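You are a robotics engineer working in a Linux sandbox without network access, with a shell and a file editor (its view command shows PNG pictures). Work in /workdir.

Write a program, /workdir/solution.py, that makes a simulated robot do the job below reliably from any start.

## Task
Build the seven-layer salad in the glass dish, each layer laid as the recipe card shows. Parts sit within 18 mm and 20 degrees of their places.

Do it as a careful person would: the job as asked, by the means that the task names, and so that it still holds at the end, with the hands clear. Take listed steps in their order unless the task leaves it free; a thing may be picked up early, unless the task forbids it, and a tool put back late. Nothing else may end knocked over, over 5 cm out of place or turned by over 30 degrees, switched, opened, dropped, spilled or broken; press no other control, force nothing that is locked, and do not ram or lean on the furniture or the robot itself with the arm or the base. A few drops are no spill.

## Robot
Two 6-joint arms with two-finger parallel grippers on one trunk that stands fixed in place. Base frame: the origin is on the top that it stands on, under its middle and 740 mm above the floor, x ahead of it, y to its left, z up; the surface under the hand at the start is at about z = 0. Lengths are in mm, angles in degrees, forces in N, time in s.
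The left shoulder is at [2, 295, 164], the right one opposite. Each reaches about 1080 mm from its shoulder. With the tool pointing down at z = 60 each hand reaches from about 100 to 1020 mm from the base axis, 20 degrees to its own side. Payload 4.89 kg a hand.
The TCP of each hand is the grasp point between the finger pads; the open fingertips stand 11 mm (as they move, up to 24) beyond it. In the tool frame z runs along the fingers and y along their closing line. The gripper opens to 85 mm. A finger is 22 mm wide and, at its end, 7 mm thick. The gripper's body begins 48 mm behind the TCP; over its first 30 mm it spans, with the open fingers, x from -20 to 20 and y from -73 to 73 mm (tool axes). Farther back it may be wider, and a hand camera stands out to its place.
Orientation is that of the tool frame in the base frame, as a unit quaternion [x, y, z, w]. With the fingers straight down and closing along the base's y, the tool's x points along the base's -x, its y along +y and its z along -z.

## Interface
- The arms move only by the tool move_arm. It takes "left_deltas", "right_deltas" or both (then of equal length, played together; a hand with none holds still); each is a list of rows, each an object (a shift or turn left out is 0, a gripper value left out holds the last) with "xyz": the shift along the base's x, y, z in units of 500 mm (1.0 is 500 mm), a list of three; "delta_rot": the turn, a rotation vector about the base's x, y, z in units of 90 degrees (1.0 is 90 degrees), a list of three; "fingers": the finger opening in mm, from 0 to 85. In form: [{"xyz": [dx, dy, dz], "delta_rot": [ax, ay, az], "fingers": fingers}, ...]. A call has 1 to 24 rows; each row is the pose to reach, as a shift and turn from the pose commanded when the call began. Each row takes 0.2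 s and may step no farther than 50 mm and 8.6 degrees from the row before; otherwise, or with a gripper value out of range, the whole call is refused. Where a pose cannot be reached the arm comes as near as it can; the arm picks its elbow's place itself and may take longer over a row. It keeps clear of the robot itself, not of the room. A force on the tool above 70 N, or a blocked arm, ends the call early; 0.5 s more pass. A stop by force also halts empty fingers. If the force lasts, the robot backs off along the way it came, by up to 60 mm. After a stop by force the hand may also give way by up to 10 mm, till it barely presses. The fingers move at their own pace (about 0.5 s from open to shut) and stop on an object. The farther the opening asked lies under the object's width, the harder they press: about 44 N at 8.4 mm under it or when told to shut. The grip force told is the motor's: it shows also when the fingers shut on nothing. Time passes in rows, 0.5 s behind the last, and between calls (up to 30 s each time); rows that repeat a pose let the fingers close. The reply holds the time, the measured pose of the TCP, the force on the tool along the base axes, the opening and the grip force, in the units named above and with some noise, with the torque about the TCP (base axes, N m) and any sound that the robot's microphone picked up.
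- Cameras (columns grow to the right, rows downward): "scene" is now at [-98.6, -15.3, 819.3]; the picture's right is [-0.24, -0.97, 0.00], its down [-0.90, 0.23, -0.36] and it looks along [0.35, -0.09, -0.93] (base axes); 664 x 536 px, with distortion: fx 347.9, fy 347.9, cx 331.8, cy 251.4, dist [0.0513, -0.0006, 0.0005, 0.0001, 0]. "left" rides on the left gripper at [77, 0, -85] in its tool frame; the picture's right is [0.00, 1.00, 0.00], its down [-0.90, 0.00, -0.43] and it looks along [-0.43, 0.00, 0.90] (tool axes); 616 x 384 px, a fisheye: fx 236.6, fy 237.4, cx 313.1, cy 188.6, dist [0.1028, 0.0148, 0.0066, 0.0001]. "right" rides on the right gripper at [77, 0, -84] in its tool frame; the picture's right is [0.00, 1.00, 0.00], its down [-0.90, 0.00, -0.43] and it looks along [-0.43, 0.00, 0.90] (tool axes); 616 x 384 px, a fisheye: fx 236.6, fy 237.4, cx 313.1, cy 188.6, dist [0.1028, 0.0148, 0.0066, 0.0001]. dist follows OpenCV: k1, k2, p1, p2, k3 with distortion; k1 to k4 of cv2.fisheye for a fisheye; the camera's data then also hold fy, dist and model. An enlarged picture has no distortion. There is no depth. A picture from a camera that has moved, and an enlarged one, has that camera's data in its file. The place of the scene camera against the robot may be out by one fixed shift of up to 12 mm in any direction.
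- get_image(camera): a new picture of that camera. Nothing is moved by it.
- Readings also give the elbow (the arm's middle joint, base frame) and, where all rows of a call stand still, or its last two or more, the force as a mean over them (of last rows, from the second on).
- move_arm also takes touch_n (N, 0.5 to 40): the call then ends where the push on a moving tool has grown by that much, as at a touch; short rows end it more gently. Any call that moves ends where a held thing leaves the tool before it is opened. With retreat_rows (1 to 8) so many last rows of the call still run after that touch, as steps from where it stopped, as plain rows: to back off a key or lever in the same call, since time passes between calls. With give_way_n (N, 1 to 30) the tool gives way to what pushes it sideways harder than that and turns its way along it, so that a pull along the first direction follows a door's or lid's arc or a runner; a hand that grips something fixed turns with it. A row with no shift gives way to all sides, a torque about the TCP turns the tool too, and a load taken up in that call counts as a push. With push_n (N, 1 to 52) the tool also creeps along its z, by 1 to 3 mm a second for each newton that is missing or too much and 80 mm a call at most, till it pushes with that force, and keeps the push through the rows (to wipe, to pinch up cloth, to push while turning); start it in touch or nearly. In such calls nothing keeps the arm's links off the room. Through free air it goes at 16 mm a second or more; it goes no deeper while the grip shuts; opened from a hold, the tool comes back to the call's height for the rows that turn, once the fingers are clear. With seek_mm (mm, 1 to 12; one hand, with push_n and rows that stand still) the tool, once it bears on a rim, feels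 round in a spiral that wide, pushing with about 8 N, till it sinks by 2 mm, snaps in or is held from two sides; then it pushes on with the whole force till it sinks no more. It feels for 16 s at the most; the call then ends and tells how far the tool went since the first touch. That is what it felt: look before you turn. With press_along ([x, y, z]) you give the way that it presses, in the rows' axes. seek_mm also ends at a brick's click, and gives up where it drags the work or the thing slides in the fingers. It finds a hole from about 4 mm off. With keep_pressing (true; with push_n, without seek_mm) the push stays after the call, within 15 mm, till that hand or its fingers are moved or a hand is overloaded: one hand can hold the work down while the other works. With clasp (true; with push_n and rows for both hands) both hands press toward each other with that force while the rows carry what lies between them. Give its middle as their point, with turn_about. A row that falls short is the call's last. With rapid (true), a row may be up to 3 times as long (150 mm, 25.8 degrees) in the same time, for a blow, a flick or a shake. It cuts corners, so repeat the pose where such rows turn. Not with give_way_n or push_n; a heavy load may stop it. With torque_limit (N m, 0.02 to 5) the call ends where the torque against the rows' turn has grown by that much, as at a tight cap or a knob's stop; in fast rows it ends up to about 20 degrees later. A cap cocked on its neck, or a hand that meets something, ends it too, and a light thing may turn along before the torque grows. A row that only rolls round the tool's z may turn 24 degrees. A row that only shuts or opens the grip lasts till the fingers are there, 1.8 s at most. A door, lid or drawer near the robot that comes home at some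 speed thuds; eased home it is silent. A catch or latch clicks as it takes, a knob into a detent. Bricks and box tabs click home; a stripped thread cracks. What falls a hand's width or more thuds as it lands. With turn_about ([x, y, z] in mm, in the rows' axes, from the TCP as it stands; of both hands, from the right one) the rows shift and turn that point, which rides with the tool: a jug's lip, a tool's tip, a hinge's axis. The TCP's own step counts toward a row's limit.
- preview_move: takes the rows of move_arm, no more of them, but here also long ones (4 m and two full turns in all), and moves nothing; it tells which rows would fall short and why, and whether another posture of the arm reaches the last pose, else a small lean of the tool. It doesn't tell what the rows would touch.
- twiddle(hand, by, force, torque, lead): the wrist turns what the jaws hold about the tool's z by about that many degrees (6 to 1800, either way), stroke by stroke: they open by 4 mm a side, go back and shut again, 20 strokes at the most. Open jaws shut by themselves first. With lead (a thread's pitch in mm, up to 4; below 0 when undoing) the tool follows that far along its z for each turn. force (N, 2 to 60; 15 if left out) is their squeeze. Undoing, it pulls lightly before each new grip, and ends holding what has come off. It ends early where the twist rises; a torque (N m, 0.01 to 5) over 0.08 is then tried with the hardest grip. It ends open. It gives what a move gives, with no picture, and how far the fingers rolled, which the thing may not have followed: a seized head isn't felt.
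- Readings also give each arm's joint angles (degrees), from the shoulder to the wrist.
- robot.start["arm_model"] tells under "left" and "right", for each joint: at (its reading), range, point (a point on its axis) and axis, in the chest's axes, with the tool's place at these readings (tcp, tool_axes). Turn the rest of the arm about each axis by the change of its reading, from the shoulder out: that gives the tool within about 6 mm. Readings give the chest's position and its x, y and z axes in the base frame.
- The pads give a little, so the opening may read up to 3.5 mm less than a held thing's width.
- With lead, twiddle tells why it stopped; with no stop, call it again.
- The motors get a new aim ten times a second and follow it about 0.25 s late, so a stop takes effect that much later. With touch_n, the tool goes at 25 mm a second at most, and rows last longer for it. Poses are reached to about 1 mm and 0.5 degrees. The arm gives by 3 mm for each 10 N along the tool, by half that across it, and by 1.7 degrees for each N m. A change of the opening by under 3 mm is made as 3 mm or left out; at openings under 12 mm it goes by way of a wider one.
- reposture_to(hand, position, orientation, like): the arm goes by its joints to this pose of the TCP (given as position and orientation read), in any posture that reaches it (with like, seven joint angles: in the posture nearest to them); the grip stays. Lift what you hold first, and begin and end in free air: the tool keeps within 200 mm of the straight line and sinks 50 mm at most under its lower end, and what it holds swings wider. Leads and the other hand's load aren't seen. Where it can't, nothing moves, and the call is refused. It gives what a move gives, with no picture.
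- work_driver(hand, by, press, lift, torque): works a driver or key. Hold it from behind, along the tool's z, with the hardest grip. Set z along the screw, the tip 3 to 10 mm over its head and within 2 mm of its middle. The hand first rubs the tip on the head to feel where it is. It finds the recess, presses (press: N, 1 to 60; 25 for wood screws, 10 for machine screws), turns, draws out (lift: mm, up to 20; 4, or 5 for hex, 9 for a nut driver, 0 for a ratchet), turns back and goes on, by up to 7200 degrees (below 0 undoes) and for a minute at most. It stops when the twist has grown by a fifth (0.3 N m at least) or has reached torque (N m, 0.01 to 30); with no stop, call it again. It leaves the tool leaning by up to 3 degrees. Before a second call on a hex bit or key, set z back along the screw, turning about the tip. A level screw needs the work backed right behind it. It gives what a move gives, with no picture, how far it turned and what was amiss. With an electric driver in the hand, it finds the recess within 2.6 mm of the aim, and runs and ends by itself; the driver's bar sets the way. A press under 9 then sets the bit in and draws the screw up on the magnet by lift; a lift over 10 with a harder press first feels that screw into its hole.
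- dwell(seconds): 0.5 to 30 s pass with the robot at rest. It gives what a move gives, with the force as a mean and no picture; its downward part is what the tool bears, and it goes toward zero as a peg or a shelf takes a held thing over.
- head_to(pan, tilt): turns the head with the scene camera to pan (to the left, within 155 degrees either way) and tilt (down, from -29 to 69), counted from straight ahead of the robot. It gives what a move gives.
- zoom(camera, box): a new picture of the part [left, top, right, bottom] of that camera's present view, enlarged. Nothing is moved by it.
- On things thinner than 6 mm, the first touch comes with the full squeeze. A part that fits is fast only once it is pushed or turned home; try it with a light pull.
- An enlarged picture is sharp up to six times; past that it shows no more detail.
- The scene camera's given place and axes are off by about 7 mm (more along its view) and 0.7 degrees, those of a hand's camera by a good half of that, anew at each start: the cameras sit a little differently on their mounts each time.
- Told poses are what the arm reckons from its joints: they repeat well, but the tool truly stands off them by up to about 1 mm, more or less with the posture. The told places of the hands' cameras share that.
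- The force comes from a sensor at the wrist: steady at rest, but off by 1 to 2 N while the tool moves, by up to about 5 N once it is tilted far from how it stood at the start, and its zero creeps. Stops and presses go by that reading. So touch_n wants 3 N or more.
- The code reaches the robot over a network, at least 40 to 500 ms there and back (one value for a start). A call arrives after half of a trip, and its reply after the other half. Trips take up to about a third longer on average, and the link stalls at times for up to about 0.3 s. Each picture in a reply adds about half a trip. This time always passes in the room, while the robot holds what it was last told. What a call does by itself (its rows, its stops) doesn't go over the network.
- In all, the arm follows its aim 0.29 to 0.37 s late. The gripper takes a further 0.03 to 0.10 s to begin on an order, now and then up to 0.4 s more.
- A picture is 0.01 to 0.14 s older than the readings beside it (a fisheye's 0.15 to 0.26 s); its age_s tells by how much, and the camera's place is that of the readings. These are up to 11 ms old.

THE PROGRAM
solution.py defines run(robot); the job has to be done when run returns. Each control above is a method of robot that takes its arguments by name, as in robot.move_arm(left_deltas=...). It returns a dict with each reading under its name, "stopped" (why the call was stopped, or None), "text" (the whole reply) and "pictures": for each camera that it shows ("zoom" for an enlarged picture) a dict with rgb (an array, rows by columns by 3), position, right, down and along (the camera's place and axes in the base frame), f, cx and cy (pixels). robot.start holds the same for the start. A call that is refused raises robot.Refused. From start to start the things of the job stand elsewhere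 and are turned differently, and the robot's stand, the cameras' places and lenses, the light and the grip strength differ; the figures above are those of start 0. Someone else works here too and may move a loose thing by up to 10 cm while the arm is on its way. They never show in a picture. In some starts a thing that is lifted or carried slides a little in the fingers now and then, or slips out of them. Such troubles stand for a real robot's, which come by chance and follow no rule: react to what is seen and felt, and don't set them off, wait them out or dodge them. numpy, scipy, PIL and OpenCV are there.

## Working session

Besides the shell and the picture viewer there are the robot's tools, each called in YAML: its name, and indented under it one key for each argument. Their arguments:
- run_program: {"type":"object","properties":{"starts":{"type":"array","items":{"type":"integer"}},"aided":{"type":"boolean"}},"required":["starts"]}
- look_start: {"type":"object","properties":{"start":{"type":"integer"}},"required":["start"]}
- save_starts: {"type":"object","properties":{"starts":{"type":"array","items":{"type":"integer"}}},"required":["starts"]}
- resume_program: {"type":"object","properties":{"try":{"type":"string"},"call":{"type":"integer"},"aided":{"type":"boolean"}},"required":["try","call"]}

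Start 0 reads:
time_s: 0.0
left_position: [559.0, 43.9, 366.9]
left_orientation: [0.0, 1.0, 0.0, -0.001]
left_contact_force: [0.0, 0.0, 0.0]
left_wrist_torque: [0.0, 0.0, 0.0]
left_width: 85.1
left_finger_force: 0.0
left_joint angles: [24.6, 16.5, 0.0, 68.0, 84.4, 90.0, 24.6]
left_elbow: [167.1, 362.9, 572.1]
right_position: [515.0, -513.7, 308.6]
right_orientation: [0.001, 1.0, 0.001, -0.001]
right_contact_force: [0.0, 0.0, 0.0]
right_wrist_torque: [0.0, 0.0, 0.0]
right_width: 85.1
right_finger_force: 0.0
right_joint angles: [-28.4, -6.1, 0.0, 101.3, 95.2, 90.0, -28.3]
right_elbow: [24.2, -392.0, 587.1]
chest position: [0.1, 0.1, 164.0]
chest axes: [[1.0, 0.0, 0.0], [0.0, 1.0, 0.0], [0.0, 0.0, 1.0]]
head pan, tilt: [-14.0, 68.8]
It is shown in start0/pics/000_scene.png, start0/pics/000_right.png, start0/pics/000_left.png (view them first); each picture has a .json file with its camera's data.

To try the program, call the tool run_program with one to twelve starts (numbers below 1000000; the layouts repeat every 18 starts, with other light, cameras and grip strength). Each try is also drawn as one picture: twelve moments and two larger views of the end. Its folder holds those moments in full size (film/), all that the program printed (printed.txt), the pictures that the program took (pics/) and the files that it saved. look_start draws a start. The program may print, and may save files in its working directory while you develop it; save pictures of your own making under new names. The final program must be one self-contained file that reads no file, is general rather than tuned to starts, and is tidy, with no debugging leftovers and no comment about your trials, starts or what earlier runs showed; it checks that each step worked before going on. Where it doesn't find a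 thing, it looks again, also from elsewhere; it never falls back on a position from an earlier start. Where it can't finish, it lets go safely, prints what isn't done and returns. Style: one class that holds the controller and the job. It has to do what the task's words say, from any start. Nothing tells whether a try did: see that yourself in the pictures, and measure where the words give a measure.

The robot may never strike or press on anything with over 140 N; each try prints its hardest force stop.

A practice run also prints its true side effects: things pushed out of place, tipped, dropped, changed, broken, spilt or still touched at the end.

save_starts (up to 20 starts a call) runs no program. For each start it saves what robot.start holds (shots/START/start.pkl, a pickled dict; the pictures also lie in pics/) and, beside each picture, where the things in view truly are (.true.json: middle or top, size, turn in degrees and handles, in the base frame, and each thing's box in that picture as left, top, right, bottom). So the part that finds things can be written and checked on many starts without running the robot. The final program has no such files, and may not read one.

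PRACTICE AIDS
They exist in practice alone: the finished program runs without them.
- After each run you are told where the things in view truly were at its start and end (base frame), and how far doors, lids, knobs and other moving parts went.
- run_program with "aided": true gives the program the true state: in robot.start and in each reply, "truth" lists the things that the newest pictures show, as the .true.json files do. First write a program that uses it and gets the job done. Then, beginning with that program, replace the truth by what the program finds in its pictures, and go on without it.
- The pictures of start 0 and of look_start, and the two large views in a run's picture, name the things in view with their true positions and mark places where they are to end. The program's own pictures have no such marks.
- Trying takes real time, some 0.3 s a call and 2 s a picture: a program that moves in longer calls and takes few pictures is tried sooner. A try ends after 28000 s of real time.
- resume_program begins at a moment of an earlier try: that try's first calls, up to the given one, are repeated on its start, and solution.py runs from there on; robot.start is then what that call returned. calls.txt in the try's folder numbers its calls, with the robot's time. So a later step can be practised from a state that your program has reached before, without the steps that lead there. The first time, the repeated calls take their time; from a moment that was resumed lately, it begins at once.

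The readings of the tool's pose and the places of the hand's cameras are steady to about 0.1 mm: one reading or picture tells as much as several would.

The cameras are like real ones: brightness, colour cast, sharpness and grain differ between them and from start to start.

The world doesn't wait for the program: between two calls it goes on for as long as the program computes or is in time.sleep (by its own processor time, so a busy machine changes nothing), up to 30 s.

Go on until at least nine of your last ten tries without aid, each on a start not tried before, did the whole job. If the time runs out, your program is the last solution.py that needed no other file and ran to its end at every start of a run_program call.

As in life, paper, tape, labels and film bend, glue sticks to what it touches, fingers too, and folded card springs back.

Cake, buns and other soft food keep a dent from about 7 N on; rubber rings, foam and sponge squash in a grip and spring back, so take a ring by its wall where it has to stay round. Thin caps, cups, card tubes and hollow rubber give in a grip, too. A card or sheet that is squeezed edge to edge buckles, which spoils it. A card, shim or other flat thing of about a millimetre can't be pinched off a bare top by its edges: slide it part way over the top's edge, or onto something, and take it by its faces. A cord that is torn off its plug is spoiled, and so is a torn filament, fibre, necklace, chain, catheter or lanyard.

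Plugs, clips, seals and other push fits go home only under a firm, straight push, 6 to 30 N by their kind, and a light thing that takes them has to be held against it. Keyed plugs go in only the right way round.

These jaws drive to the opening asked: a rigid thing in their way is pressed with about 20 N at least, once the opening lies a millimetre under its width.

```bash
cd /workdir; ls -laR . | head -50; cat start0/pics/*.json; nproc; free -g; python3 -V
```

```text
.:
total 16
drwxr-xr-x  4 agent agent 4096 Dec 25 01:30 .
drwxr-xr-x 22 root  root  4096 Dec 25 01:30 ..
drwxr-xr-x  2 agent agent 4096 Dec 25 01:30 pics
drwxr-xr-x  3 agent agent 4096 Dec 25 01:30 start0

./pics:
total 8
drwxr-xr-x 2 agent agent 4096 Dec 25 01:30 .
drwxr-xr-x 4 agent agent 4096 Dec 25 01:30 ..

./start0:
total 12
drwxr-xr-x 3 agent agent 4096 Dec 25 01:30 .
drwxr-xr-x 4 agent agent 4096 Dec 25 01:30 ..
drwxr-xr-x 2 agent agent 4096 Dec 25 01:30 pics

./start0/pics:
total 1148
drwxr-xr-x 2 agent agent   4096 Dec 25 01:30 .
drwxr-xr-x 3 agent agent   4096 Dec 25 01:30 ..
-rw-r--r-- 1 agent agent    264 Jan  1  1970 000_left.json
-rw-r--r-- 1 agent agent 356952 Jan  1  1970 000_left.png
-rw-r--r-- 1 agent agent    267 Jan  1  1970 000_right.json
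-rw-r--r-- 1 agent agent 323658 Jan  1  1970 000_right.png
-rw-r--r-- 1 agent agent    273 Jan  1  1970 000_scene.json
-rw-r--r-- 1 agent agent 465794 Jan  1  1970 000_scene.png
{"position": [481.9, 43.8, 450.7], "right": [-0.0035, 1.0, 0.0011], "down": [0.904, 0.0027, 0.4276], "along": [0.4276, 0.0026, -0.904], "f": 236.6, "cx": 313.1, "cy": 188.6, "fy": 237.4, "dist": [0.1028, 0.0148, 0.0066, 0.0001], "model": "fisheye", "age_s": 0.155}{"position": [438.9, -513.7, 392.5], "right": [-0.0017, 1.0, 0.0024], "down": [0.9035, 0.0005, 0.4285], "along": [0.4285, 0.003, -0.9035], "f": 236.6, "cx": 313.1, "cy": 188.6, "fy": 237.4, "dist": [0.1028, 0.0148, 0.0066, 0.0001], "model": "fisheye", "age_s": 0.261}{"position": [-98.6, -15.3, 819.3], "right": [-0.2416, -0.9704, 0.0], "down": [-0.9044, 0.2252, -0.3624], "along": [0.3516, -0.0875, -0.932], "f": 347.9, "cx": 331.8, "cy": 251.4, "fy": 347.9, "dist": [0.0513, -0.0006, 0.0005, 0.0001, 0], "model": "radial", "age_s": 0.046}2
               total        used        free      shared  buff/cache   available
Mem:               3           0           3           0           0           3
Swap:              0           0           0
Python 3.13.15
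```

View /workdir/start0/pics/000_scene.png

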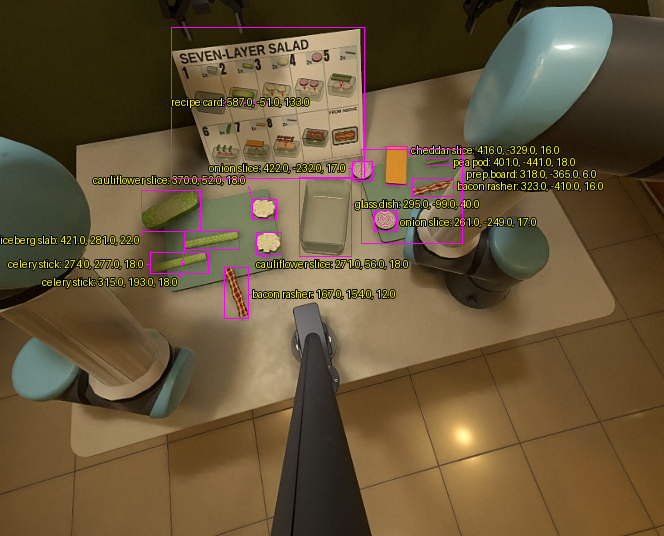

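View /workdir/start0/pics/000_right.png

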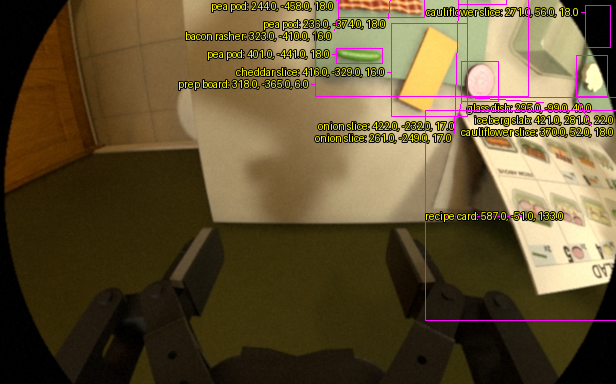

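View /workdir/start0/pics/000_left.png

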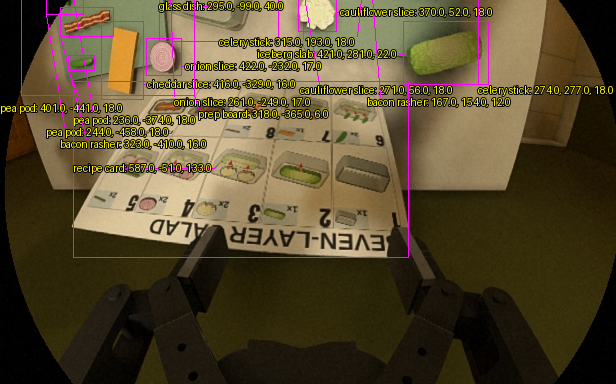

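save_starts:
  starts: [0,1,2,3,4,5,6,7,8,9,10,11,12,13,14,15,16,17]

```text
shots/0: start.pkl, pics/000_scene.true.json, pics/000_right.true.json, pics/000_left.true.json
shots/1: start.pkl, pics/000_scene.true.json, pics/000_right.true.json, pics/000_left.true.json
shots/2: start.pkl, pics/000_scene.true.json, pics/000_right.true.json, pics/000_left.true.json
shots/3: start.pkl, pics/000_scene.true.json, pics/000_right.true.json, pics/000_left.true.json
shots/4: start.pkl, pics/000_scene.true.json, pics/000_right.true.json, pics/000_left.true.json
shots/5: start.pkl, pics/000_scene.true.json, pics/000_right.true.json, pics/000_left.true.json
shots/6: start.pkl, pics/000_scene.true.json, pics/000_right.true.json, pics/000_left.true.json
shots/7: start.pkl, pics/000_scene.true.json, pics/000_right.true.json, pics/000_left.true.json
shots/8: start.pkl, pics/000_scene.true.json, pics/000_right.true.json, pics/000_left.true.json
shots/9: start.pkl, pics/000_scene.true.json, pics/000_right.true.json, pics/000_left.true.json
shots/10: start.pkl, pics/000_scene.true.json, pics/000_right.true.json, pics/000_left.true.json
shots/11: start.pkl, pics/000_scene.true.json, pics/000_right.true.json, pics/000_left.true.json
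shots/12: start.pkl, pics/000_scene.true.json, pics/000_right.true.json, pics/000_left.true.json
shots/13: start.pkl, pics/000_scene.true.json, pics/000_right.true.json, pics/000_left.true.json
shots/14: start.pkl, pics/000_scene.true.json, pics/000_right.true.json, pics/000_left.true.json
shots/15: start.pkl, pics/000_scene.true.json, pics/000_right.true.json, pics/000_left.true.json
shots/16: start.pkl, pics/000_scene.true.json, pics/000_right.true.json, pics/000_left.true.json
shots/17: start.pkl, pics/000_scene.true.json, pics/000_right.true.json, pics/000_left.true.json
```

```bash
cd /workdir; ls shots/0 shots/0/pics; cat shots/0/pics/000_scene.true.json; python3 -c "
import pickle
d=pickle.load(open('shots/0/start.pkl','rb'))
for k,v in d.items():
    if k=='pictures':
        for c,p in v.items(): print(c,{a:(b if a!='rgb' else b.shape) for a,b in p.items()})
    else: print(k,repr(v))
"; pip list 2>/dev/null
```

```text
shots/0:
pics
start.pkl

shots/0/pics:
000_left.json
000_left.png
000_left.true.json
000_right.json
000_right.png
000_right.true.json
000_scene.json
000_scene.png
000_scene.true.json
{"time_s": 0.0, "things": [{"name": "glass dish", "centre": [295.0, -99.0, 40.0], "size": [182.0, 112.0, 80.0], "yaw": 160.0, "tilt": 0, "foot_top_z": [0.0, 80.0], "box": [299, 177, 351, 256]}, {"name": "iceberg slab", "centre": [421.0, 281.0, 22.0], "size": [145.0, 58.0, 20.0], "yaw": -70.0, "tilt": 0, "foot_top_z": [12.0, 32.0], "box": [141, 190, 200, 231]}, {"name": "cauliflower slice", "centre": [370.0, 52.0, 18.0], "size": [61.0, 55.0, 12.0], "yaw": 67.0, "tilt": 0, "foot_top_z": [12.0, 24.0], "box": [252, 199, 276, 219]}, {"name": "cauliflower slice", "centre": [271.0, 56.0, 18.0], "size": [61.0, 55.0, 12.0], "yaw": -111.0, "tilt": 0, "foot_top_z": [12.0, 24.0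], "box": [256, 232, 281, 254]}, {"name": "onion slice", "centre": [422.0, -232.0, 17.0], "size": [57.0, 55.0, 9.0], "yaw": 1.0, "tilt": 0, "foot_top_z": [12.0, 21.0], "box": [352, 161, 372, 180]}, {"name": "onion slice", "centre": [261.0, -249.0, 17.0], "size": [57.0, 55.0, 9.0], "yaw": 60.0, "tilt": 0, "foot_top_z": [12.0, 21.0], "box": [374, 210, 396, 231]}, {"name": "celery stick", "centre": [315.0, 193.0, 18.0], "size": [132.0, 21.0, 12.0], "yaw": -91.0, "tilt": 0, "foot_top_z": [12.0, 24.0], "box": [184, 231, 239, 249]}, {"name": "celery stick", "centre": [274.0, 277.0, 18.0], "size": [132.0, 21.0, 12.0], "yaw": -89.0, "tilt": 0, "foot_top_z": [12.0, 24.0], "box": [150, 252, 208, 273]}, {"name": "pea pod", "centre": [401.0, -441.0, 18.0], "size": [16.0, 70.0, 11.0], "yaw": 177.0, "tilt": 0, "foot_top_z": [12.0, 23.0], "box": [425, 158, 449, 165]}, {"name": "pea pod", "centre": [236.0, -374.0, 18.0], "size": [16.0, 70.0, 11.0], "yaw": -57.0, "tilt": 0, "foot_top_z": [12.0, 23.0]}, {"name": "pea pod", "centre": [244.0, -458.0, 18.0], "size": [16.0, 70.0, 11.0], "yaw": -80.0, "tilt": 0, "foot_top_z": [12.0, 23.0]}, {"name": "cheddar slice", "centre": [416.0, -329.0, 16.0], "size": [120.0, 56.0, 8.0], "yaw": 160.0, "tilt": 0, "foot_top_z": [12.0, 20.0], "box": [385, 146, 407, 185]}, {"name": "bacon rasher", "centre": [323.0, -410.0, 16.0], "size": [124.0, 21.0, 8.0], "yaw": -89.0, "tilt": 0, "foot_top_z": [12.0, 20.0], "box": [412, 178, 453, 196]}, {"name": "bacon rasher", "centre": [167.0, 154.0, 12.0], "size": [124.0, 21.0, 8.0], "yaw": -172.0, "tilt": 7, "foot_top_z": [0.0, 23.0], "box": [224, 267, 248, 318]}, {"name": "recipe card", "centre": [587.0, -51.0, 133.0], "size": [420.0, 193.0, 265.0], "yaw": -94.0, "tilt": 0, "foot_top_z": [0.0, 265.0], "box": [171, 27,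 364, 178]}, {"name": "prep board", "centre": [318.0, -365.0, 6.0], "size": [280.0, 230.0, 12.0], "yaw": -90.0, "tilt": 0, "foot_top_z": [0.0, 12.0], "box": [361, 149, 462, 243]}]}stopped None
text 'time_s: 0.0\nleft_position: [559.0, 43.9, 366.9]\nleft_orientation: [0.0, 1.0, 0.0, -0.001]\nleft_contact_force: [0.0, 0.0, 0.0]\nleft_wrist_torque: [0.0, 0.0, 0.0]\nleft_width: 85.1\nleft_finger_force: 0.0\nleft_joint angles: [24.6, 16.5, 0.0, 68.0, 84.4, 90.0, 24.6]\nleft_elbow: [167.1, 362.9, 572.1]\nright_position: [515.0, -513.7, 308.6]\nright_orientation: [0.001, 1.0, 0.001, -0.001]\nright_contact_force: [0.0, 0.0, 0.0]\nright_wrist_torque: [0.0, 0.0, 0.0]\nright_width: 85.1\nright_finger_force: 0.0\nright_joint angles: [-28.4, -6.1, 0.0, 101.3, 95.2, 90.0, -28.3]\nright_elbow: [24.2, -392.0, 587.1]\nchest position: [0.1, 0.1, 164.0]\nchest axes: [[1.0, 0.0, 0.0], [0.0, 1.0, 0.0], [0.0, 0.0, 1.0]]\nhead pan, tilt: [-14.0, 68.8]'
time_s 0.0
left_position [559.0, 43.9, 366.9]
left_orientation [0.0, 1.0, 0.0, -0.001]
left_contact_force [0.0, 0.0, 0.0]
left_wrist_torque [0.0, 0.0, 0.0]
left_width 85.1
left_finger_force 0.0
left_joint angles [24.6, 16.5, 0.0, 68.0, 84.4, 90.0, 24.6]
left_elbow [167.1, 362.9, 572.1]
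right_position [515.0, -513.7, 308.6]
right_orientation [0.001, 1.0, 0.001, -0.001]
right_contact_force [0.0, 0.0, 0.0]
right_wrist_torque [0.0, 0.0, 0.0]
right_width 85.1
right_finger_force 0.0
right_joint angles [-28.4, -6.1, 0.0, 101.3, 95.2, 90.0, -28.3]
right_elbow [24.2, -392.0, 587.1]
chest position [0.1, 0.1, 164.0]
chest axes [[1.0, 0.0, 0.0], [0.0, 1.0, 0.0], [0.0, 0.0, 1.0]]
head pan, tilt [-14.0, 68.8]
scene {'position': array([-98.6, -15.3, 819.3]), 'right': array([-0.2416, -0.9704,  0.    ]), 'down': array([-0.9044,  0.2252, -0.3624]), 'along': array([ 0.3516, -0.0875, -0.932 ]), 'f': 347.9, 'cx': 331.8, 'cy': 251.4, 'fy': 347.9, 'dist': array([ 0.0513, -0.0006,  0.0005,  0.0001,  0.    ]), 'model': 'radial', 'age_s': 0.046, 'rgb': (536, 664, 3)}
right {'position': array([ 438.9, -513.7,  392.5]), 'right': array([-0.0017,  1.    ,  0.0024]), 'down': array([9.035e-01, 5.000e-04, 4.285e-01]), 'along': array([ 0.4285,  0.003 , -0.9035]), 'f': 236.6, 'cx': 313.1, 'cy': 188.6, 'fy': 237.4, 'dist': array([1.028e-01, 1.480e-02, 6.600e-03, 1.000e-04]), 'model': 'fisheye', 'age_s': 0.261, 'rgb': (384, 616, 3)}
left {'position': array([481.9,  43.8, 450.7]), 'right': array([-0.0035,  1.    ,  0.0011]), 'down': array([0.904 , 0.0027, 0.4276]), 'along': array([ 0.4276,  0.0026, -0.904 ]), 'f': 236.6, 'cx': 313.1, 'cy': 188.6, 'fy': 237.4, 'dist': array([1.028e-01, 1.480e-02, 6.600e-03, 1.000e-04]), 'model': 'fisheye', 'age_s': 0.155, 'rgb': (384, 616, 3)}
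arm_model {'left': {'at': [24.61, 16.47, 0.0, 68.05, 84.42, 89.97, 24.62], 'range': [[-170.0, 170.0], [-95.0, 112.0], [0.0, 0.0], [2.0, 164.0], [-66.0, 273.0], [-170.0, 170.0], [-175.0, 175.0]], 'point': [[60.0, 420.0, 0.0], [2.5, 294.5, 0.0], [2.5, 294.5, 0.0], [166.7, 363.4, 407.6], [521.4, 200.9, 445.0], [468.5, 85.5, 445.0], [559.3, 43.8, 344.8]], 'axis': [[0.0, 0.0, -1.0], [0.4165, 0.9092, 0.0], [0.0, 0.0, 0.0], [0.4165, 0.9092, 0.0], [-0.4165, -0.9092, 0.0], [0.9092, -0.4165, -0.0017], [0.0018, -0.0002, 1.0]], 'slides': [False, False, False, False, False, False, False], 'tcp': [559.0, 43.9, 202.8], 'tool_axes': [[-1.0, -0.0002, 0.0018], [-0.0002, 1.0, 0.0002], [-0.0018, 0.0002, -1.0]]}, 'right': {'at': [-28.41, -6.09, 0.0, 101.33, 95.16, 89.96, -28.33], 'range': [[-170.0, 170.0], [-95.0, 112.0], [0.0, 0.0], [2.0, 164.0], [-66.0, 273.0], [-170.0, 170.0], [-175.0, 175.0]], 'point': [[60.0, -420.0, 0.0], [125.6, -298.6, 0.0], [125.6, -298.6, 0.0], [23.7, -392.4, 422.6], [367.0, -578.1, 386.8], [427.4, -466.4, 386.8], [515.3, -513.8, 286.7]], 'axis': [[0.0, 0.0, 1.0], [0.4757, 0.8796, 0.0], [0.0, 0.0, 0.0], [0.4757, 0.8796, 0.0], [-0.4757, -0.8796, 0.0], [-0.8796, 0.4757, 0.0014], [-0.0009, 0.0012, -1.0]], 'slides': [False, False, False, False, False, False, False], 'tcp': [515.2, -513.7, 144.6], 'tool_axes': [[-1.0, 0.0013, 0.0009], [0.0013, 1.0, 0.0012], [-0.0009, 0.0012, -1.0]]}}
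```

```bash
cd /workdir; mkdir -p tmp; python3 -c "
import pickle,cv2,numpy as np
for g in range(3):
    ims=[]
    for s in range(g*6,g*6+6):
        d=pickle.load(open(f'shots/{s}/start.pkl','rb'))
        im=d['pictures']['scene']['rgb'][:,:,::-1].copy()
        cv2.putText(im,str(s),(10,30),0,1,(255,255,255),2)
        ims.append(im)
    cv2.imwrite(f'tmp/m{g}.png',np.vstack([np.hstack(ims[:3]),np.hstack(ims[3:])]))
"
```

```text
(no output)
```

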